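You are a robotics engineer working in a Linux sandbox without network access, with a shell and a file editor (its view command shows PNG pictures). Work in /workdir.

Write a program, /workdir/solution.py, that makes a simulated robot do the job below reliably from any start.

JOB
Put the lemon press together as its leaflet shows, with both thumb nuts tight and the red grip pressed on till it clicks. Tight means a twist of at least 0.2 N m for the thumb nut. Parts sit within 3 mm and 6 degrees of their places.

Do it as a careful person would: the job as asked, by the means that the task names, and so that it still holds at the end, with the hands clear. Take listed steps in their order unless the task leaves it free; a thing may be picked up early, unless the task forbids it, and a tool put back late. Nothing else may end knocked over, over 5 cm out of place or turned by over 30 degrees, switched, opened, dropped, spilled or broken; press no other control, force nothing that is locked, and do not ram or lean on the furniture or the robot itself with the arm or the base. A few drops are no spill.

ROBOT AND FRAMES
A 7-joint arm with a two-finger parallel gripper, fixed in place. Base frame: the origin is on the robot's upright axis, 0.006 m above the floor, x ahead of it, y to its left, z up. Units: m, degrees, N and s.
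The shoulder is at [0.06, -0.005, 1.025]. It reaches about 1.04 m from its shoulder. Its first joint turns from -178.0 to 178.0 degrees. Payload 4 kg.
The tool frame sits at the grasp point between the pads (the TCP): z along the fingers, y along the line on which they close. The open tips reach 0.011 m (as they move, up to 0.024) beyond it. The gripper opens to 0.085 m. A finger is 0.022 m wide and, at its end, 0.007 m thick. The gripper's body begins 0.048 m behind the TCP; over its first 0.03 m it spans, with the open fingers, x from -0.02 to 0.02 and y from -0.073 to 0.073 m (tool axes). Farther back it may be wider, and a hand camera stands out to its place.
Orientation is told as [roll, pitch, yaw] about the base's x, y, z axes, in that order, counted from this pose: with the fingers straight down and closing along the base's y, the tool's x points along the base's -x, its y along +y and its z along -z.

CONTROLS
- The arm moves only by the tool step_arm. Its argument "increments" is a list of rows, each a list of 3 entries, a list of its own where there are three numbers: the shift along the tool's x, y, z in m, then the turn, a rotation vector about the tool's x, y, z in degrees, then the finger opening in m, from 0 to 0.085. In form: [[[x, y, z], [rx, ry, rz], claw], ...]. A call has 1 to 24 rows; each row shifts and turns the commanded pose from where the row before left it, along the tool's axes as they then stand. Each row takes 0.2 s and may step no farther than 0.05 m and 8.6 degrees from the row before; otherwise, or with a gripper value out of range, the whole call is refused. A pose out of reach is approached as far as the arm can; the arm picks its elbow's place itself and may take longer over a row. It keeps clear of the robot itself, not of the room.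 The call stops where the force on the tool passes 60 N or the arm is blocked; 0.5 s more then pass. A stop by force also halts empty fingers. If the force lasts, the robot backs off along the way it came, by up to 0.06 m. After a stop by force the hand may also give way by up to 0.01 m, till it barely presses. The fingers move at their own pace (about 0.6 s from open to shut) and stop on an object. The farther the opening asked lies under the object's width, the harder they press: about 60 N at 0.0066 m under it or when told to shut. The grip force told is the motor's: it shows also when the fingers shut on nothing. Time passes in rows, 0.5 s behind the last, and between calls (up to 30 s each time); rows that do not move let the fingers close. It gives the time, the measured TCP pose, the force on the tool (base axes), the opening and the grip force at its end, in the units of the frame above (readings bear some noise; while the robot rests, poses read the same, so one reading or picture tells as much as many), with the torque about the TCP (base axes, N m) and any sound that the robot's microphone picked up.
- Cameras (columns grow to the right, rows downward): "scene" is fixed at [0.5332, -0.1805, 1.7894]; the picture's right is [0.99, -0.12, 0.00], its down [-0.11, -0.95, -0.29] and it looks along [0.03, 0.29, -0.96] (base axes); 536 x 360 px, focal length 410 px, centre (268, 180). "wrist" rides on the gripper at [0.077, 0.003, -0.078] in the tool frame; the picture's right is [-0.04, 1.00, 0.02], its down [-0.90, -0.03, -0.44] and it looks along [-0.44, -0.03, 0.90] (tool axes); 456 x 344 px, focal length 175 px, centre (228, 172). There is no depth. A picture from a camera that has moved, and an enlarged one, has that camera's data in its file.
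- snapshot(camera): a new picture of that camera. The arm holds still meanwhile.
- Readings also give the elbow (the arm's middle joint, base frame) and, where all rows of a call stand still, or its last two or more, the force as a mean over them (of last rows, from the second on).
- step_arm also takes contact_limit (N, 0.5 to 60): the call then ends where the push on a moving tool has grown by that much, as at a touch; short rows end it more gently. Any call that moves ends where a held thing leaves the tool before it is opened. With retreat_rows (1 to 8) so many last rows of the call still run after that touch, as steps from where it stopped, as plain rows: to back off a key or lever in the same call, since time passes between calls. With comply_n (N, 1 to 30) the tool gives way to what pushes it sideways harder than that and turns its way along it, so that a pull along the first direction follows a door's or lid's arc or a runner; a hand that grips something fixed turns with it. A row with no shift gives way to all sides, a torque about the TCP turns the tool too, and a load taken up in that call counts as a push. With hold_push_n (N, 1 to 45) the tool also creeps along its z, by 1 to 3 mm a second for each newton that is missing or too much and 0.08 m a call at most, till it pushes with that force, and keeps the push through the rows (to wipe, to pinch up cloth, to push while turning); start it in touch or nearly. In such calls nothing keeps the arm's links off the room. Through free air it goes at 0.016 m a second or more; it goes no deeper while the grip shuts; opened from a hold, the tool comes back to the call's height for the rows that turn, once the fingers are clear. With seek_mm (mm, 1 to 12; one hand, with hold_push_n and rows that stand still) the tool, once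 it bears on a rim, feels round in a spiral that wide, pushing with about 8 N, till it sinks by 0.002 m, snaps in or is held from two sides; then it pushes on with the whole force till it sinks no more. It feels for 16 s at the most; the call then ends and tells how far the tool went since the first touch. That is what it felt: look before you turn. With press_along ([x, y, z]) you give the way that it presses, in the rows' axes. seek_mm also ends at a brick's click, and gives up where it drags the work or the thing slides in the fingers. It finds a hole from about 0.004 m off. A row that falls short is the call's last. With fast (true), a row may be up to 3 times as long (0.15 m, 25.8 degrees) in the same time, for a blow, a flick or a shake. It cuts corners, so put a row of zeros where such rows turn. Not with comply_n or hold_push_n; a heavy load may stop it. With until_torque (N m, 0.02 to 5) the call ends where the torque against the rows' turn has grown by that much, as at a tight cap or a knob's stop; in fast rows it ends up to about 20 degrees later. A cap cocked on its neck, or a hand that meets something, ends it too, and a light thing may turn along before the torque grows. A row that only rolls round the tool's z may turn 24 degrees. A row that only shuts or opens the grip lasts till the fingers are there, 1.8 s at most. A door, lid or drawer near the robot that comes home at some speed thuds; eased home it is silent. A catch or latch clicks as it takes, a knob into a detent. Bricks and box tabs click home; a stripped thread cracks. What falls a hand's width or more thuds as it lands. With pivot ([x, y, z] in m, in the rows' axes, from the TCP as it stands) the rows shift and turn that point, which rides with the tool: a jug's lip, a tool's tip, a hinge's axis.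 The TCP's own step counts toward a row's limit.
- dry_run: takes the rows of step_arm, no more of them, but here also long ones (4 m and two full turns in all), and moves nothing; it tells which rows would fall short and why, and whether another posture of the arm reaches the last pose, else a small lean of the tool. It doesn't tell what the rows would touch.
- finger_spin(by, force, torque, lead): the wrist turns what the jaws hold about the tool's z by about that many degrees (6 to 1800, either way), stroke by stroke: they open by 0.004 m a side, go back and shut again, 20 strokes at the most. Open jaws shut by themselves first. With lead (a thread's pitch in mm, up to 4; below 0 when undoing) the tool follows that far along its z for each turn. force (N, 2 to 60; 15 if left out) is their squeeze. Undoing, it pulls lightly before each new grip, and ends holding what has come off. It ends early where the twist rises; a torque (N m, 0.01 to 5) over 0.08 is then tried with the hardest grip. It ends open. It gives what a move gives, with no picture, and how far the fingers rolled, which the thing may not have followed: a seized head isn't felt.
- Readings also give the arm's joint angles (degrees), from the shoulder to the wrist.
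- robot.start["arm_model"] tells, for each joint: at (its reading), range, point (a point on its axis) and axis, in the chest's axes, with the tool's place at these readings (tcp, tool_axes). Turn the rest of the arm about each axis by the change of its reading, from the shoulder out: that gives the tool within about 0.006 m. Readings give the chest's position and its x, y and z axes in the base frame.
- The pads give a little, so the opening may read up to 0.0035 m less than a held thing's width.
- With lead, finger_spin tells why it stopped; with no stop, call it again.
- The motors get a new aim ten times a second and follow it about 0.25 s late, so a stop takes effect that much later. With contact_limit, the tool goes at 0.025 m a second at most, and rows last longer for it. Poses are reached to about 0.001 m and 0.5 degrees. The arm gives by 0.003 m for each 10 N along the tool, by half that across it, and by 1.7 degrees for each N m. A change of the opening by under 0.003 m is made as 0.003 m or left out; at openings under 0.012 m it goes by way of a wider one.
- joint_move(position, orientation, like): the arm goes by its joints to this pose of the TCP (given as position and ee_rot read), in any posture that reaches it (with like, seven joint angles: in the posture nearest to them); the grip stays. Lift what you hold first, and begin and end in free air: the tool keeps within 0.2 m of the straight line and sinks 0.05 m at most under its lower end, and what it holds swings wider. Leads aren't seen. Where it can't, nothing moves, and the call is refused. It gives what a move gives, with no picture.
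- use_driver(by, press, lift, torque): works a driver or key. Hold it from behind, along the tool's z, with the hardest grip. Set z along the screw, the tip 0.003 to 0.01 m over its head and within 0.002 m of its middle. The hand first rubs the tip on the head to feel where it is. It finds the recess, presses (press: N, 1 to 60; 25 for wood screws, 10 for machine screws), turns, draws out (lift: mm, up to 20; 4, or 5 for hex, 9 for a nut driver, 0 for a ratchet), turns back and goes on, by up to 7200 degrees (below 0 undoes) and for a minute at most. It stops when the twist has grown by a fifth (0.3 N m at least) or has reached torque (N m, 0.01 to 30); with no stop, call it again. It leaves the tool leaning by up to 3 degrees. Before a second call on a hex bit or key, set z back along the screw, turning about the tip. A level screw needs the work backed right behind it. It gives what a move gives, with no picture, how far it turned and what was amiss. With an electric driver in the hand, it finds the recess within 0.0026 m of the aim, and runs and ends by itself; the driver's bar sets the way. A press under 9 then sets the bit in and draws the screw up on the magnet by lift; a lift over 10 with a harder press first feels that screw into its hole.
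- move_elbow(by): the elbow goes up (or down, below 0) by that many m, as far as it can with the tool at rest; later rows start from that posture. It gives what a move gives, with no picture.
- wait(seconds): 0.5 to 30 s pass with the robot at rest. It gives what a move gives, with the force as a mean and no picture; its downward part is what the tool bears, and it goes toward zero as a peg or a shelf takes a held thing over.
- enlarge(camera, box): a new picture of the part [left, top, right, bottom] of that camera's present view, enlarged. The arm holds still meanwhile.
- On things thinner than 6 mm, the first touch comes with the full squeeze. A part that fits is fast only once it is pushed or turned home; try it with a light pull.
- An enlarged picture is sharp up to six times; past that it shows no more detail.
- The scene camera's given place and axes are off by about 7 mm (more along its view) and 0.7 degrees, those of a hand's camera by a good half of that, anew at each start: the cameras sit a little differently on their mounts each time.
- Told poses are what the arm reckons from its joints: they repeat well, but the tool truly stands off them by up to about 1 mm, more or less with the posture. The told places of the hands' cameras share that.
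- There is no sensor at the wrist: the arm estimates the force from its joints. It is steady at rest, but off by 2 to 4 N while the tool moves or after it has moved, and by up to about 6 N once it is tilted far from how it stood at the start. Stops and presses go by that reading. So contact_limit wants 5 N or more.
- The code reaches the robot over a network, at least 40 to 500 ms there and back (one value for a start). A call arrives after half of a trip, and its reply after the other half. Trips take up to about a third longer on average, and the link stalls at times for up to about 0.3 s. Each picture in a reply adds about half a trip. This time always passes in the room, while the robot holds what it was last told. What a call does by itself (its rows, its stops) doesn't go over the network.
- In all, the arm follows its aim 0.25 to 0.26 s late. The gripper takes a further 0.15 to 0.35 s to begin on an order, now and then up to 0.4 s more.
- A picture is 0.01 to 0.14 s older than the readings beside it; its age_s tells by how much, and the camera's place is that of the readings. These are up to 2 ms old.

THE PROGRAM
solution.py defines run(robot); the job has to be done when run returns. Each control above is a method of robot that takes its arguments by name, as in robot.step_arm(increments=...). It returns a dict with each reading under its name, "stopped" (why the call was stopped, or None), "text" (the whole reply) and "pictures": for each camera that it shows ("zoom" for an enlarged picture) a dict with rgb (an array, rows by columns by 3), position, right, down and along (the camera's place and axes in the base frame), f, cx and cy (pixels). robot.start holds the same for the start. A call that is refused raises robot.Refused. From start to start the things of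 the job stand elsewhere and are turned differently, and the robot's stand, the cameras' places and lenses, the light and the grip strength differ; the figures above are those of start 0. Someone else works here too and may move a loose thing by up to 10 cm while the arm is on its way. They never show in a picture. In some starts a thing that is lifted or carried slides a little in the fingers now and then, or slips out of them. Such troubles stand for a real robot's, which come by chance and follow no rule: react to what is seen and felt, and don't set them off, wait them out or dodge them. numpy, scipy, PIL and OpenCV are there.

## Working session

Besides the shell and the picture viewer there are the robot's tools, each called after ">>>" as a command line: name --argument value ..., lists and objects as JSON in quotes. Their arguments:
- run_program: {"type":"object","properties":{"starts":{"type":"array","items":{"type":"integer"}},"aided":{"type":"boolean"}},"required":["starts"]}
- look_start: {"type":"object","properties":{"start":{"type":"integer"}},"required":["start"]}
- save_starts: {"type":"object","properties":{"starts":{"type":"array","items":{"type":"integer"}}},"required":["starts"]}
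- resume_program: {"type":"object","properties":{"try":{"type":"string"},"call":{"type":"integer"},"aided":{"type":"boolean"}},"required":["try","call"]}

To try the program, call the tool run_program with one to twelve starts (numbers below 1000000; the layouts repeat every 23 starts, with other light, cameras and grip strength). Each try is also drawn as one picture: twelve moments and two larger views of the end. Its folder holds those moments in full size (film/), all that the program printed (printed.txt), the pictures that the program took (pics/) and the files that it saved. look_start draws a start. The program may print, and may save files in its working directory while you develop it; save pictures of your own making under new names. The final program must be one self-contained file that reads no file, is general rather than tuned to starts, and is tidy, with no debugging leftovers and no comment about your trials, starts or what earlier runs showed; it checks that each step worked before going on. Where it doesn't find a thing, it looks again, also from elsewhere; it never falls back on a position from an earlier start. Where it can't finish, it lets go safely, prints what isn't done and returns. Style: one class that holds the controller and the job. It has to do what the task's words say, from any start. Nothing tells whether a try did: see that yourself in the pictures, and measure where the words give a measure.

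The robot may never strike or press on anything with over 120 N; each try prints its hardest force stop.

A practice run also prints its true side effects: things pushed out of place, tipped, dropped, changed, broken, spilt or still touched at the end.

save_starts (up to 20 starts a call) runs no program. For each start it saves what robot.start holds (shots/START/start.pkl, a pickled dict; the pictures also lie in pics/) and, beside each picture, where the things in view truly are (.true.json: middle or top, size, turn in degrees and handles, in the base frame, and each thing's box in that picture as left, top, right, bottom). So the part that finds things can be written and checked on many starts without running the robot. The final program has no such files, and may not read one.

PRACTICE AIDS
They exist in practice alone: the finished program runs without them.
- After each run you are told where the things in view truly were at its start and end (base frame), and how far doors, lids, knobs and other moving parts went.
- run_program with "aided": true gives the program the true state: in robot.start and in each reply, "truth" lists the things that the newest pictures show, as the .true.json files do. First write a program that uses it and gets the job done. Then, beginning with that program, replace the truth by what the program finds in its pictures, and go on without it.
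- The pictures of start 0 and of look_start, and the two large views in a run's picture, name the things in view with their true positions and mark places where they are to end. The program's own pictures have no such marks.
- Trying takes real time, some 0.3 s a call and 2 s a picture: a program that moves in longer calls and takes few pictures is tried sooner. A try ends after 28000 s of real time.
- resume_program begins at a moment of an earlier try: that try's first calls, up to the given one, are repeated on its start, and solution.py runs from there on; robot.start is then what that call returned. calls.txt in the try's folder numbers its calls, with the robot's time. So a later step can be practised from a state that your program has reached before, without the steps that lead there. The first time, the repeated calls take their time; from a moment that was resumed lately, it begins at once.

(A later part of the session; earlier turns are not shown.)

```bash
cd /workdir && cat src/20_vision.py src/22_calibrate.py src/24_search.py
```

```text
# ---------------------------------------------------------------- pictures

def project(view, points):
    """Pixel places and depths of points of the base frame."""
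    local = (points - view.eye) @ view.axes.T
    depth = np.maximum(local[..., 2:], 1e-3)
    return view.f * local[..., :2] / depth + view.centre, depth[..., 0]


def ray_of(view, pixels):
    flat = (pixels - view.centre) / view.f
    return unit(np.c_[flat, np.ones(len(flat))] @ view.axes)


def in_picture(view, pixels, border=2):
    size = np.array(view.rgb.shape[1::-1])
    return ((pixels > border) & (pixels < size - 1 - border)).all(-1)


def sample(image, pixels):
    """Values of an image at a two-dimensional array of pixel places."""
    return cv2.remap(image, pixels.astype(np.float32), None, cv2.INTER_LINEAR)


def make_view(picture, mount):
    """A picture with its camera's data, corrected by the error of the mount.

    Its contrast holds the products xx, xy and yy of the colour gradient, in
    units of the picture's own grain.
    """
    axes = np.array([picture["right"], picture["down"], picture["along"]])
    rgb = np.ascontiguousarray(picture["rgb"], np.uint8)
    tone = cv2.GaussianBlur(rgb.astype(np.float32), (0, 0), 0.8)
    light = 32 * (cv2.GaussianBlur(tone, (0, 0), 6) + 30)
    dx, dy = (cv2.Scharr(tone, -1, *way) / light for way in ((1, 0), (0, 1)))
    contrast = np.dstack([(a * b).sum(2)
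                          for a, b in ((dx, dx), (dx, dy), (dy, dy))])
    grain = np.percentile((contrast[..., 0] + contrast[..., 2])[::3, ::3], 35)
    return SimpleNamespace(
        rgb=rgb, white=np.percentile(tone[::4, ::4].max(2), 90) + 1,
        contrast=contrast / np.float32(max(grain, 1e-5)),
        eye=picture["position"] + mount[3:] @ axes,
        axes=spin(mount[:3]) @ axes, f=picture["f"],
        centre=np.array([picture["cx"], picture["cy"]]) - 0.5,
        tool=picture["tool"], opening=picture["opening"])


def to_world(thing, points):
    return apply(thing.pose, np.asarray(points) * thing.scale)


def to_local(thing, points):
    return apply(inverse(thing.pose), points) / thing.scale


def skin_of(thing):
    return to_world(thing, thing.solid.skin[:, :3])


def in_sight(view, points, others=()):
    """Which points are in the picture, and not behind the hand or others."""
    seen = in_picture(view, project(view, points)[0])
    to_tool = inverse(view.tool)
    start, eye = apply(to_tool, points)[:, None], apply(to_tool, view.eye)
    boxes = np.vstack([finger_boxes(view.opening), BODY_BOXES[:2]])
    near, far = ((boxes[:, side] + grow - start) / (eye - start + 1e-12)
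                 for side, grow in ((0, -0.6 * MM), (1, 0.6 * MM)))
    enter, leave = np.minimum(near, far).max(2), np.maximum(near, far).min(2)
    seen &= ~((enter < leave) & (leave > 0)).any(1)
    lifted = points + unit(view.eye - points) * 1.5 * MM
    for other in others:
        if seen.any():
            seen[seen] = ~other.solid.hides(to_local(other, lifted[seen]),
                                            to_local(other, view.eye))
    return seen


def edge_matches(thing, view, reach, others):
    """The model's visible edge points and the picture's edges near each."""
    points, along, weight = edges_seen(thing.solid, to_local(thing, view.eye))
    points, along = to_world(thing, points), along @ thing.pose[:3, :3].T
    seen = in_sight(view, points, others)
    if seen.sum() < 8:
        return None
    share = weight[seen].sum() / weight.sum()
    points, along, weight = points[seen], along[seen], weight[seen]
    pixels, depth = project(view, points)
    size = depth / view.f
    ahead = (project(view, points + along * 0.1 * MM)[0] - pixels) / (0.1 * MM)
    weight = weight * np.clip(np.linalg.norm(ahead, axis=1) * size, 0.05, 1)
    ahead = unit(ahead)
    normal = ahead[:, ::-1] * [1, -1]
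    span = int(np.clip(reach / np.median(size), 4, 60))
    steps = np.arange(-span - 1, span + 2)
    places = pixels[:, None] + steps[:, None] * normal[:, None]
    xx, xy, yy = np.mean([sample(view.contrast, places + d * ahead[:, None])
                          for d in (-1.5, 0, 1.5)], axis=0).transpose(2, 0, 1)
    nx, ny = normal.T[:, :, None]
    across = np.maximum(nx * nx * xx + 2 * nx * ny * xy + ny * ny * yy, 0)
    quality = across / (across + 8) * (across / (xx + yy + 1e-6)) ** 6
    slope = np.sqrt(across)
    left, middle, right = slope[:, :-2], slope[:, 1:-1], slope[:, 2:]
    strongest = cv2.dilate(middle, np.ones((1, 7), np.uint8)) + 1e-6
    quality = (quality[:, 1:-1] * (middle >= left) * (middle > right)
               * np.minimum(1, 2.5 * middle / strongest) ** 2)
    offset = steps[1:-1] + np.clip(
        0.5 * (left - right) / (left - 2 * middle + right - 1e-9), -0.5, 0.5)
    best = np.argsort(-quality, axis=1)[:, :8]
    plane = np.c_[normal, -(normal * (pixels - view.centre)).sum(1) / view.f]
    gradient = plane @ view.axes
    arm = points - thing.pose[:3, 3]
    return SimpleNamespace(
        offset=np.take_along_axis(offset, best, 1) * size[:, None],
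        quality=np.take_along_axis(quality, best, 1), size=size, weight=weight,
        share=share, pixels=pixels, normal=normal,
        jacobian=np.c_[gradient, np.cross(arm, gradient),
                       (arm * gradient).sum(1)])


def fit(thing, views, freedom, reach=4 * MM, others=()):
    """The thing moved so that its edges lie on those of the pictures.

    Each row of freedom is one likely error of the given pose: a shift, a turn
    about the thing's origin and a change of size. The result's support is the
    share of its visible edges that the pictures show, weakest that share in the
    worst direction, its evidence their amount and its doubt the covariance of the pose.
    """
    thing = altered(thing, support=0.0, weakest=0.0, evidence=0.0,
                    doubt=freedom.T @ freedom)
    outline = skin_of(thing)[::7]
    views = [v for v in views if in_picture(v, project(v, outline)[0]).any()]
    gone = np.zeros(len(freedom))
    for blur in (reach / 2, reach / 4, reach / 10, 0):
        found = [edge_matches(thing, view, 2.5 * blur + 0.8 * MM, others)
                 for view in views]
        found = [match for match in found if match]
        if not found:
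            return thing
        offset, quality, size, weight, jacobian = (
            np.concatenate([getattr(match, name) for match in found])
            for name in ("offset", "quality", "size", "weight", "jacobian"))
        jacobian = jacobian @ freedom.T
        sharp = np.hypot(0.6 * size, thing.rough)
        step = np.zeros(len(freedom))
        for shrink in np.linspace(1, 0.5, 7):
            sigma = np.hypot(sharp, blur * shrink)
            miss = (offset - (jacobian @ step)[:, None]) / sigma[:, None]
            vote = quality * np.exp(-0.5 * miss ** 2)
            total = vote.sum(1) + 1e-9
            aim = (vote * offset).sum(1) / total
            trust = 0.1 * weight * total / (total + 0.25) / sigma ** 2
            stiffness = (jacobian.T * trust) @ jacobian + np.eye(len(step))
            step = np.linalg.solve(stiffness, jacobian.T @ (trust * aim) - gone)
        gone += step
        change = step @ freedom
        thing.pose = frame(thing.pose[:3, 3] + change[:3],
                           spin(change[3:6]) @ thing.pose[:3, :3])
        thing.scale *= 1 + change[6]
    thing.evidence = weight @ vote.max(1)
    thing.support = thing.evidence / weight.sum()
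    ways = np.concatenate([match.jacobian[:, :3] for match in found])
    thing.weakest = eigvalsh((ways.T * weight * vote.max(1)) @ ways + 0.1 * np.eye(3),
                             (ways.T * weight) @ ways + 0.2 * np.eye(3))[0]
    thing.doubt = freedom.T @ np.linalg.inv(stiffness) @ freedom
    return thing


def leeway(shift, rise, tilt=0.0, yaw=0.0, size=0.0, pivot=(0, 0, 0)):
    """Freedom for a fit: mm sideways and up, degrees about a pivot, size."""
    spread = np.r_[np.array([shift, shift, rise]) * MM,
                   np.radians([tilt, tilt, yaw]), size]
    freedom = np.diag(spread)[spread > 0]
    freedom[:, :3] += np.cross(pivot, freedom[:, 3:6])
    return freedom


def feature_tracks(views):
    """Features seen in three views or more: view, pixel and track of each."""
    sift = cv2.SIFT_create(900, contrastThreshold=0.015,
                           enable_precise_upscale=True)
    pixels, rays, looks = [], [], []
    for view in views:
        grey = cv2.cvtColor(view.rgb, cv2.COLOR_RGB2GRAY)
        grey = cv2.convertScaleAbs(grey, alpha=220 / np.percentile(grey + 1.0, 99))
        keys, look = sift.detectAndCompute(grey, None)
        pixels.append(np.array([key.pt for key in keys]).reshape(-1, 2))
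        looks.append(unit(np.sqrt(look)) if keys else np.zeros((0, 128)))
        rays.append(ray_of(view, pixels[-1]))
    first = np.cumsum([0] + [len(p) for p in pixels])
    links = [np.zeros((0, 2), int)]
    for i, j in itertools.combinations(range(len(views)), 2):
        baseline = views[j].eye - views[i].eye
        if np.linalg.norm(baseline) < 0.01 or min(len(rays[i]), len(rays[j])) < 5:
            continue
        likeness = looks[i] @ looks[j].T
        a, b = np.arange(len(likeness)), likeness.argmax(1)
        best = likeness[a, b]
        likeness[a, b] = 0
        normal = np.cross(rays[i], rays[j][b])
        depth = ((np.cross(baseline, rays[j][b]) * normal).sum(1)
                 / ((normal ** 2).sum(1) + 1e-12))
        height = views[i].eye[2] + depth * rays[i][:, 2]
        good = ((1 - best < 0.55 * (1 - likeness.max(1))) & (depth > 0.14)
                & (abs(unit(normal) @ baseline) < 0.015)
                & (height > WORK_HEIGHTS[0]) & (height < WORK_HEIGHTS[1]))
        links.append(np.c_[a + first[i], b + first[j]][good])
    links = np.vstack(links)
    graph = coo_matrix((np.ones(len(links)), links.T), (first[-1],) * 2)
    track = connected_components(graph, directed=False)[1]
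    keep = np.bincount(track)[track] >= 3
    source = np.repeat(np.arange(len(views)), np.diff(first))
    return source[keep], np.vstack(pixels)[keep], track[keep]


def calibrate(pictures):
    """The error of the camera's mount, and the places of the features seen.

    A bundle adjustment, in which each stop of the arm may be a little off too.
    """
    views = [make_view(picture, np.zeros(6)) for picture in pictures]
    source, pixels, track = feature_tracks(views)
    eyes, axes, focal, centre = (
        np.array([getattr(view, name) for view in views])[source]
        for name in ("eye", "axes", "f", "centre"))
    stop = np.unique(eyes.round(3), axis=0, return_inverse=True)[1].ravel() + 1
    track = np.unique(track, return_inverse=True)[1]
    seen = np.c_[(pixels - centre) / focal[:, None], np.ones(len(track))]
    prior = np.vstack([np.repeat([7, 4], 3)]
                      + [np.repeat([0.7, 0.3], 3)] * stop.max()) * MM
    error = np.zeros_like(prior)
    trust = np.ones(len(track))
    rows = np.arange(len(track))
    by_track = coo_matrix((trust, (track, rows))).tocsr()

    def summed(terms):
        total = by_track @ (terms.reshape(len(track), -1) * trust[:, None])
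        return total.reshape(-1, *terms.shape[1:])

    for limit in (30, 15, 8, 5, 3, 2, 1.5, 1.5, 1.5, 1.5):
        total = error[0] + error[stop]
        eye = eyes + np.einsum("ni,nij->nj", total[:, 3:], axes)
        look = spin(total[:, :3]) @ axes
        flat = (np.eye(3)[:2] - seen[:, :2, None] * UP) * focal[:, None, None]
        depth = np.ones(len(track))
        for _ in range(2):
            slope = flat / depth[:, None, None]
            by_point = slope @ look
            square = by_point.transpose(0, 2, 1) @ by_point
            doubt = np.linalg.inv(summed(square) + 1e-9 * np.eye(3))
            points = (doubt @ summed(square @ eye[..., None]))[..., 0]
            local = np.einsum("nij,nj->ni", look, points[track] - eye)
            depth = np.maximum(local[:, 2], 0.1)
        miss = slope @ local[..., None]
        worst = np.zeros(len(points))
        np.maximum.at(worst, track, np.linalg.norm(miss, axis=(1, 2)))
        by_error = np.zeros((len(track), len(error), 6, 2))
        by_error[rows, stop] = by_error[:, 0] = np.concatenate(
            [np.cross(local[:, None], slope), -slope], 2).transpose(0, 2, 1)
        by_error = by_error.reshape(len(track), -1, 2)
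        mixed = summed(by_error @ by_point)
        weighted, over = by_error * trust[:, None, None], ([0, 2], [0, 2])
        stiffness = (np.tensordot(weighted, by_error, over)
                     - np.tensordot(mixed @ doubt, mixed, over))
        hold = (0.2 * limit / prior.ravel()) ** 2
        if limit < 30:
            error -= np.linalg.solve(
                stiffness + np.diag(hold), hold * error.ravel()
                + (weighted @ miss).sum((0, 2))).reshape(-1, 6)
        trust = ((worst[track] < limit) + 1e-6) / np.sqrt(
            1 + (miss ** 2).sum((1, 2)) / (0.25 * limit) ** 2)
    firm = (worst < 1.5) & (np.trace(doubt, axis1=1, axis2=2) < (6 * MM) ** 2)
    return error[0], points[firm]


def leaflet_among(features, table):
    """The slanted sheet that most features above the table lie on, as a thing."""
    high = features[features[:, 2] > table + 0.03]
    if len(high) < 20:
        return None
    a, b, c = high[np.random.default_rng(0).integers(len(high), size=(3, 400))]
    normals = unit(np.cross(b - a, c - a))
    near = abs(high @ normals.T - (a * normals).sum(1)) < 4 * MM
    steep = np.linalg.norm(normals * LEVEL, axis=1) > 0.5
    points = high[near[:, (near.sum(0) * steep).argmax()]]
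    points = points[cKDTree(points).query(points, 4)[0][:, 3] < 0.07]
    if len(points) < 15:
        return None
    normal = np.linalg.svd(points - points.mean(0), False)[2][2]
    across = unit(np.cross(UP, normal))
    pose = frame(points.mean(0), np.c_[across, np.cross(normal, across), normal])
    x, y, _ = apply(inverse(pose), points).T / MM
    left, right, top = x.min() - 30, x.max() + 30, y.max() + 80
    foot = (table - pose[2, 3]) / pose[2, 1] / MM
    sheet = np.array([[left, foot], [right, foot], [right, top], [left, top]])
    return SimpleNamespace(solid=plate([sheet / 3], 0, 1), pose=pose, scale=3)


# ------------------------------------------------------------------ search

WAYS = 8    # directions that edges are sorted into


def level_edges(view, slack):
    """Per pixel, how strong an edge lies near it in each level direction, and
    how much that pixel counts."""
    xx, xy, yy = view.contrast.transpose(2, 0, 1)
    power = np.hypot(xx - yy, 2 * xy)
    angle = 0.5 * np.arctan2(2 * xy, xx - yy)
    pixels = np.dstack(np.meshgrid(*map(np.arange, power.shape[::-1])))
    normal = np.dstack([np.cos(angle), np.sin(angle)])
    plane = np.dstack([normal, -(normal * (pixels - view.centre)).sum(2) / view.f])
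    plane = plane @ view.axes
    off = (np.arctan2(plane[..., 1:2], plane[..., :1])
           - np.arange(WAYS) * np.pi / WAYS).astype(np.float32)
    ridge = power / (cv2.dilate(power, np.ones((5, 5), np.uint8)) + 1e-6)
    strength = power / (power + 25) * np.minimum(1, 1.6 * ridge)
    size = 2 * int(slack * view.f / 0.4 + 0.5) + 1
    edges = cv2.dilate(strength[..., None] * np.cos(off) ** 8,
                       cv2.getStructuringElement(cv2.MORPH_ELLIPSE, (size, size)))
    edges = cv2.GaussianBlur(edges, (0, 0), 0.3 * size)
    edges -= 0.5 * np.roll(edges, WAYS // 2, 2)
    coarse = pixels[4::8, 4::8]
    rays = ray_of(view, coarse.reshape(-1, 2))
    counts = in_sight(view, view.eye + 0.4 * rays) * np.maximum(-rays[:, 2], 0) ** 3
    counts = cv2.resize(counts.reshape(coarse.shape[:2]).astype(np.float32),
                        power.shape[::-1])[..., None]
    return np.dstack([edges * counts, counts])


def edge_space(views, centre, half, cell):
    """A square of the table, seen from above in level slices.

    An edge that truly lies at a slice's height shows there in all the views.
    """
    corner, size = centre[:2] - half, int(2 * half / cell)
    maps = [level_edges(view, 0.6 * cell) for view in views]

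    @functools.lru_cache(None)
    def layer(index):
        total = np.zeros((size, size, WAYS + 1), np.float32)
        for view, edges in zip(views, maps):
            lens = np.c_[view.f * np.eye(3, 2), np.r_[view.centre, 1]]
            origin = np.r_[corner, 2 * cell * index] - view.eye
            total += cv2.warpPerspective(
                edges, lens @ view.axes @ np.c_[cell * np.eye(3, 2), origin],
                (size, size), flags=cv2.INTER_NEAREST | cv2.WARP_INVERSE_MAP)
        share = 100 * total[..., :WAYS] / (total[..., WAYS:] + 0.4)
        return share.transpose(2, 0, 1).astype(np.int8, order="C")

    return SimpleNamespace(views=views, corner=corner, size=size, cell=cell,
                           layer=layer)


def match_everywhere(space, thing):
    """How well the thing's top view fits at each place of the space."""
    points, along, weight = edges_seen(thing.solid, to_local(thing, 3 * UP))
    points, along = to_world(thing, points), along @ thing.pose[:3, :3].T
    weight = weight * (along[:, :2] ** 2).sum(1) ** 2
    chosen = np.searchsorted(np.cumsum(weight) / weight.sum(),
                             (np.arange(64) + 0.5) / 64)
    ways = np.round(np.arctan2(along[:, 0], -along[:, 1]) / np.pi * WAYS) % WAYS
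    cells = np.c_[np.round(points / space.cell / [1, 1, 2]), ways].astype(int)
    pad, size = abs(cells[:, :2]).max(), space.size
    total = np.zeros((size + 2 * pad,) * 2, np.int16)
    for x, y, level, way in cells[chosen]:
        total[pad - y:, pad - x:][:size, :size] += space.layer(level)[way]
    return total[pad:-pad, pad:-pad] / np.float32(6400)


def resting(thing, axes, floor):
    """The thing turned to these axes, its middle where it was, on a floor."""
    middle = UP * KINDS[thing.name].height / 2
    pose = frame(to_world(thing, middle) - axes @ middle * thing.scale, axes)
    sunk = floor - skin_of(altered(thing, pose=pose))[:, 2].min()
    return altered(thing, pose=shifted(pose, UP * sunk))


def proposals(space, name, scale, floors, tilts):
    """The likeliest places and attitudes of a kind of thing, the best first."""
    model = make_thing(name, frame(), scale)
    attitudes = []
    for floor, tilt in itertools.product(floors, tilts):
        yaws = (range(0, 180, 3) if KINDS[name].period == 180
                else range(0, 360, 10) if tilt % 180 else [0])
        attitudes += [resting(model, turn("z", yaw) @ turn("y", tilt), floor)
                      for yaw in yaws]
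    best = np.zeros((space.size,) * 2, np.float32)
    which = np.zeros(best.shape, int)
    for index, thing in enumerate(attitudes):
        score = match_everywhere(space, thing)
        which[score > best] = index
        best = np.maximum(best, score)
    for _ in range(60):
        _, score, _, spot = cv2.minMaxLoc(best)
        thing = attitudes[which[spot[::-1]]]
        place = np.r_[space.corner + np.array(spot) * space.cell, 0]
        yield altered(thing, pose=shifted(thing.pose, place), score=score)
        cv2.circle(best, spot, int(0.012 / space.cell), 0, -1)


def off_colour(thing, views):
    """How far the thing's colour in the views lies outside that of its kind."""
    points = skin_of(thing)
    normals = thing.solid.skin[:, 3:] @ thing.pose[:3, :3].T
    tones = [np.zeros((1, 3))]
    for view in views:
        seen = (unit(view.eye - points) * normals).sum(1) > 0.4
        seen[seen] = in_sight(view, points[seen], [thing])
        if seen.any():
            pixels = project(view, points[seen])[0]
            tones.append(sample(view.rgb, pixels[None])[0] / view.white)
    tone = np.median(np.vstack(tones), axis=0)
    hue, saturation, value = thing.hsv = colorsys.rgb_to_hsv(*tone)
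    usual, spread, palest, deepest, lightest = COLOURS[KINDS[thing.name].colour]
    return (max(abs(wrap(360 * hue - usual)) - spread, 0) / 100
            + max(palest - saturation, saturation - deepest, value - lightest, 0))


def middle_of(thing):
    return to_world(thing, UP * KINDS[thing.name].height / 2)


def overlap(a, b):
    """Whether two finds take up the same room."""
    def mostly_within(inner, outer):
        skin = skin_of(outer).astype(np.float32)
        hull = cv2.convexHull(skin[:, :2].copy())
        inside = [cv2.pointPolygonTest(hull, (x, y), False) > 0
                  and skin[:, 2].min() - 0.01 < z < skin[:, 2].max() + 0.01
                  for x, y, z in skin_of(inner)[::5]]
        return np.mean(inside) > 0.35

    return (np.linalg.norm(middle_of(a) - middle_of(b)) < 0.2
            and (mostly_within(a, b) or mostly_within(b, a)))


def best_fit(guesses, views, freedom, reach=4 * MM, others=()):
    return max((fit(guess, views, freedom, reach, others) for guess in guesses),
               key=lambda found: found.support)


def measure(thing, views, others=()):
    """A loose thing fitted to the views: upright, unless it plainly leans."""
    period = KINDS[thing.name].period
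    pivot = middle_of(thing) - thing.pose[:3, 3]
    guesses = [altered(thing, pose=thing.pose @ frame(axes=turn("z", yaw)))
               for yaw in ((0, 20, 40) if period == 60 else (0,))]
    leaning = best_fit(guesses, views, leeway(3, 4, 10, 10, pivot=pivot),
                       5 * MM, others)
    if lean(leaning.pose) > 20:
        return leaning
    upright = frame(leaning.pose[:3, 3], turn("z", bearing(leaning.pose[:, 0])))
    upright = fit(altered(thing, pose=upright), views,
                  leeway(3, 3, 0, 5 * bool(period)), 4 * MM, others)
    plain = (lean(leaning.pose) > KINDS[thing.name].least_lean
             and leaning.support > upright.support + 0.04)
    return leaning if plain else upright


def candidates(space, name, scale, floors, tilts, known, count=6):
    """Proposals that are not among the known things, each fitted and judged."""
    fresh = (thing for thing in proposals(space, name, scale, floors, tilts)
             if not any(overlap(thing, other) for other in known))
    found = []
    for guess in itertools.islice(fresh, count):
        thing = measure(altered(guess, rough=0.6 * MM), space.views)
        sunk = min(floors) - skin_of(thing)[:, 2].min()
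        thing.merit = ((thing.support + 2 * thing.weakest) / 3
                       * min(1, thing.evidence / 25)
                       - off_colour(thing, space.views)
                       - 20 * max(sunk - 4 * MM, -sunk - BOARDS, 0))
        found.append(altered(thing, rough=guess.rough))
    return found
```

```bash
cd /workdir && cat src/30_hand.py src/50_arm.py
```

```text
# -------------------------------------------------------------------- hand

def tip_reach(opening):
    """How far the finger tips stand beyond the TCP."""
    return np.sqrt(0.05715 ** 2 - (opening / 2 - 0.0052) ** 2) - 0.0323


def finger_boxes(opening):
    """Low and high corners of boxes round the fingers, in the tool frame."""
    gap, tip = opening / 2 / MM, tip_reach(opening) / MM
    boxes = np.array([
        [[-11, gap, tip - 38], [11, gap + 7.5, tip]],
        [[-11, gap + 6, tip - 45], [11, gap + 15, tip - 14]],
        [[-19, gap + 6, tip - 75], [19, gap + 32, tip - 38]]])
    mirrored = np.sort(boxes * [1, -1, 1], axis=1)
    return np.vstack([boxes, mirrored]) * MM


OPEN = 0.085
DOWN = np.diag([-1.0, 1.0, -1.0])
SHOULDER = np.array([0.06, -0.005, 1.025])
WRIST_BACK = 0.3095
WRIST_RANGE = (0.245, 0.729)
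BODY_BOXES = MM * np.array([
    [[-20, -62, -95], [20, 62, -48]],       # knuckles
    [[-38, -26, -145], [38, 26, -80]],      # round housing, as a cross
    [[-26, -38, -145], [26, 38, -80]],
    [[-62, -19, -130], [-30, 19, -88]],     # plug
    [[30, -8, -110], [75, 8, -82]],         # camera bracket
    [[62, -19, -110], [104, 19, -70]],      # camera
    [[35, -48, -185], [74, 48, -140]],      # the arm's own sensor head
    [[-42, -42, -270], [42, 42, -140]],     # wrist
    [[-60, -60, -360], [60, 60, -260]]])
FOREARM_BOX = MM * np.array([[[-50, -50, -50], [50, 50, 250]]])
BOARDS = 0.03   # the boards and their pegs stay under this height


def hand_axes(heading, pitch=0.0):
    """Tool axes with the camera toward heading; pitch swings it over the TCP."""
    return turn("z", heading + 180) @ DOWN @ turn("y", pitch)


def wrist_of(pose):
    """Place of the wrist's centre, from the shoulder."""
    return pose[:3, 3] - WRIST_BACK * pose[:3, 2] - SHOULDER


def posture(pose):
    """A tool pose's slant as a rotation vector, and its camera's heading.

    The heading lies within half a turn of the arm's own, as the last joint does.
    """
    slant = swing(-UP, pose[:3, 2])
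    arm = bearing(wrist_of(pose))
    return slant, arm + wrap(bearing(spin(-slant) @ pose[:3, 0]) - arm)


def between(start, goal, pace=0.045):
    """Poses on the way to goal, each at most one row from the last."""
    (slant, heading), (end_slant, end_heading) = posture(start), posture(goal)
    way = goal[:3, 3] - start[:3, 3]
    degrees = (abs(end_heading - heading)
               + np.degrees(np.linalg.norm(end_slant - slant)))
    count = int(max(np.linalg.norm(way) / pace, degrees / 8.4)) + 1
    return [frame(start[:3, 3] + share * way,
                  spin(slant + share * (end_slant - slant))
                  @ hand_axes(heading + share * (end_heading - heading)))
            for share in np.arange(1, count + 1) / count]


def thinned(poses):
    """The poses after the first, without those that one row can pass over."""
    kept = [poses[0]]
    for pose, after in zip(poses[1:], poses[2:]):
        here, row = inverse(kept[-1]) @ pose, inverse(kept[-1]) @ after
        if (np.linalg.norm(row[:3, 3]) > 0.042
                or np.linalg.norm(rotvec(row[:3, :3])) > np.radians(8.5)
                or np.linalg.norm(np.cross(here[:3, 3], unit(row[:3, 3]))) > MM):
            kept.append(pose)
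    return kept[1:] + poses[-1:]


def in_reach(pose):
    wrist = wrist_of(pose)
    return (WRIST_RANGE[0] < np.linalg.norm(wrist) < WRIST_RANGE[1]
            and pose[2, 2] < -0.15 and abs(posture(pose)[1] - bearing(wrist)) < 160)


def within_reach(pose):
    """The pose, shifted level by as much as brings it within the arm's reach."""
    wrist = wrist_of(pose)
    limits = np.sqrt(np.maximum(np.square(WRIST_RANGE) - wrist[2] ** 2, 0.04))
    out = np.linalg.norm(wrist[:2])
    return shifted(pose, unit(wrist * LEVEL) * (np.clip(out, *limits) - out))


def shadow(pose, boxes, points, margin):
    """How far near points lie outside each face of the space above each box.

    Gives that for the upright faces and the lower ones, and the latter's slopes.
    """
    sides = np.cross(pose[:3, :3].T, UP)
    sides = unit(sides[np.linalg.norm(sides, axis=1) > 0.01])
    under = -pose[:3, :3].T * np.copysign(1, pose[2, :3, None])
    normals = np.vstack([sides, -sides, under])
    faces = (boxes[..., None] * (normals @ pose[:3, :3]).T).max(1).sum(1)
    depth = normals @ points.T - normals @ pose[:3, 3:]
    near = (depth[:-3] < faces.max(0)[:-3, None] + margin).all(0)
    outside = np.subtract(depth.compress(near, 1)[:, None], faces.T[..., None],
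                          order="C", dtype=np.float32)
    return outside[:-3].max(0), outside[-3:], abs(under[:, 2, None, None]) + 1e-9


def clearances(pose, boxes, points, most=0.03):
    """The room that each box has from the points on its way down to a pose."""
    points = points[points[:, 2] > lowest(pose, boxes) - most]
    aside, below, _ = shadow(pose, boxes, points, most)
    return np.maximum(aside, below.max(0)).min(1, initial=most)


def headroom(pose, boxes, points, margin):
    """How far the boxes must rise to pass over the points by the margin."""
    points = points[points[:, 2] > lowest(pose, boxes) - margin]
    aside, below, slope = shadow(pose, boxes, points, margin)
    return ((margin - below) / slope).min(0)[aside < margin].max(initial=0)


def lowest(pose, boxes):
    return pose[2, 3] + (boxes * pose[2, :3]).min(1).sum(1).min()


def grasp_of(part, heading, pitch):
    """The tool's pose in the frame of a part that it holds."""
    how = HOLDS[part.name]
    axes = hand_axes(heading, pitch)
    ahead = [8 * MM * np.sin(np.radians(-pitch)) * (how.bite < 7 * MM), 0,
             tip_reach(how.width * part.scale) - how.bite]
    return frame(UP * how.height * part.scale - axes @ ahead, axes)


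def polar_pose(azimuth, radius, height, heading, pitch):
    place = SHOULDER * LEVEL + turn("z", azimuth) @ [radius, 0, height]
    return frame(place, hand_axes(azimuth + heading, pitch))


# --------------------------------------------------------------------- job

class LemonPressJob:
    """Controller of the arm and its camera, and the assembly done with them."""

    def __init__(self, robot):
        self.robot = robot
        self.read(robot.start)
        self.aim = self.tool
        self.claw = OPEN
        self.lens = dict(robot.start["pictures"]["wrist"], tool=self.tool,
                         opening=OPEN)
        self.set_mount(np.zeros(6))
        self.table = self.base = self.leaflet = None
        self.clutter = np.zeros((0, 3))
        self.loose, self.seated = [], []
        self.held = None    # its pose is told in the tool frame

    # ------------------------------------------------------------- the arm

    def read(self, reply):
        axes = Rotation.from_euler("xyz", reply["ee_rot"], degrees=True)
        self.tool = frame(reply["position"], axes.as_matrix() @ DOWN)
        self.opening = reply["opening"]
        self.force = np.array(reply["contact_force"])
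        self.reply = reply

    def follow(self, poses, **how):
        """Runs one row for each pose; tells whether nothing stopped them."""
        for first in range(0, len(poses), 24):
            rows = []
            for pose in poses[first:first + 24]:
                row = inverse(self.aim) @ pose
                rows.append([row[:3, 3].tolist(),
                             np.degrees(rotvec(row[:3, :3])).tolist(),
                             float(self.claw)])
                self.aim = pose
            self.read(self.robot.step_arm(increments=rows, **how))
            error = inverse(self.aim) @ self.tool
            shift, twist = error[:3, 3], rotvec(error[:3, :3])
            if (self.reply["stopped"] or np.linalg.norm(shift) > 5 * MM
                    or np.linalg.norm(twist) > np.radians(2)):
                self.aim = self.tool
                return False
        return True

    def move(self, goal, pace=0.045, **how):
        return self.follow(between(self.aim, goal, pace), **how)

    def set_claw(self, opening):
        self.claw = float(np.clip(opening, 0, OPEN))
        self.follow([self.aim])

    def unwind(self):
        """Rises clear of the table and turns the last joint to its middle."""
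        self.move(shifted(self.aim, UP * (1.1 - self.aim[2, 3])))
        angle = self.reply["joint angles"][6]
        count = int(abs(angle) / 20) + 1
        self.follow([self.aim @ frame(axes=turn("z", angle * (i + 1) / count))
                     for i in range(count)])

    # ---------------------------------------------------------- the camera

    def set_mount(self, mount):
        self.mount = mount
        self.sample_view = make_view(self.lens, mount)

    def view_from(self, tool):
        """The camera's data as they would be with the tool at this pose."""
        view = self.sample_view
        change = tool @ inverse(view.tool)
        return altered(view, eye=apply(change, view.eye), tool=tool,
                       axes=view.axes @ change[:3, :3].T, opening=self.opening)

    def picture(self, points=None, zoom=6.0):
        """A picture from the hand, enlarged round the points that are given."""
        if points is None:
            picture = self.robot.snapshot(camera="wrist")["pictures"]["wrist"]
        else:
            pixels = project(self.view_from(self.tool), np.atleast_2d(points))[0]
            middle = np.array([self.lens["cx"], self.lens["cy"]])
            low, high = np.clip([pixels.min(0), pixels.max(0)], 0, 2 * middle)
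            share = ((0.6 * (high - low) + 5) / middle).max()
            half = middle * np.clip(share, 1 / zoom, 0.95)
            spot = np.clip((low + high) / 2, half, 2 * middle - half)
            box = np.r_[spot - half, spot + half].tolist()
            reply = self.robot.enlarge(camera="wrist", box=box)
            picture = reply["pictures"]["zoom"]
        return dict(picture, tool=self.tool, opening=self.opening)

    def view(self, points=None, zoom=6.0):
        return make_view(self.picture(points, zoom), self.mount)

    # ------------------------------------------------------ keeping clear

    def press(self):
        return [self.base] + self.seated

    def in_hand(self, tool=None):
        """The held part, if any, as it stands in the base frame."""
        tool = self.tool if tool is None else tool
        return [altered(part, pose=tool @ part.pose)
                for part in [self.held] if part]

    def obstacles(self):
        things = self.press() + self.loose + [self.leaflet]
        return np.vstack([self.clutter] + [skin_of(t) for t in things if t])

    def clear_height(self, pose, points, margin):
        """The least height of the TCP at which hand and load pass over all."""
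        boxes = [BODY_BOXES, finger_boxes(self.opening), finger_boxes(self.claw)]
        if self.held:
            skin = skin_of(self.held)
            boxes.append([[skin.min(0), skin.max(0)]])
        boxes = np.vstack(boxes)
        return pose[2, 3] + max(headroom(pose, boxes, points, margin),
                                self.table + BOARDS + margin - lowest(pose, boxes))

    def clear(self, pose, margin=0.012):
        """The nearest pose above this one that is in reach and in free air."""
        points = self.obstacles()
        for _ in range(3):
            rise = self.clear_height(pose, points, margin) - pose[2, 3]
            pose = within_reach(shifted(pose, UP * rise))
        return pose

    def travel(self, goal):
        """Goes up, over whatever stands in the way, and down to the goal."""
        points = self.obstacles()
        way = [self.aim] + between(self.aim, goal, 0.02)
        margin = 0.025 if len(way) > 8 else 0.008
        for _ in range(2):
            need = [self.clear_height(pose, points, margin) for pose in way]
            need = np.max([need, np.r_[need[1:], 0], np.r_[0, need[:-1]]], 0)
            need = np.minimum(np.maximum.accumulate(need),
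                              np.maximum.accumulate(need[::-1])[::-1])
            way = [within_reach(shifted(pose, UP * (height - pose[2, 3])))
                   for pose, height in zip(way, need)]
        poses = [self.aim]
        for pose in way + [goal]:
            poses += between(poses[-1], pose, 0.02)
        return self.follow(thinned(poses))

    def unease(self, pose, openings, points):
        """The cost of working at a pose; infinite where the hand has no room."""
        if lowest(pose, BODY_BOXES) < self.table + BOARDS:
            return np.inf
        fingers = np.vstack([finger_boxes(opening) for opening in openings])
        slim = fingers[:, 1, 0] < 0.015
        shafts = fingers[slim] - [[0, 0, 0], [0, 0, 7 * MM]]
        room = clearances(pose, np.vstack(
            [fingers[slim], shafts, fingers[~slim], BODY_BOXES]), points) / MM
        tips, shaft, body = map(min, np.split(room, [slim.sum(), 2 * slim.sum()]))
        wrist = wrist_of(pose)
        forearm = frame(SHOULDER + wrist, spin(swing(UP, -unit(wrist))))
        if tips < 0.3 or body < 4 or clearances(forearm, FOREARM_BOX, points) < 0:
            return np.inf
        slant, heading = posture(pose)
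        return (12 * np.exp(-shaft / 2.5) + 20 * np.exp(-body / 6)
                + 3 * np.exp(-tips) + 4 * slant @ slant
                + 0.1 * max(abs(heading - bearing(wrist)) - 110, 0)
                + 60 * max(np.linalg.norm(wrist) - 0.68, 0))
```

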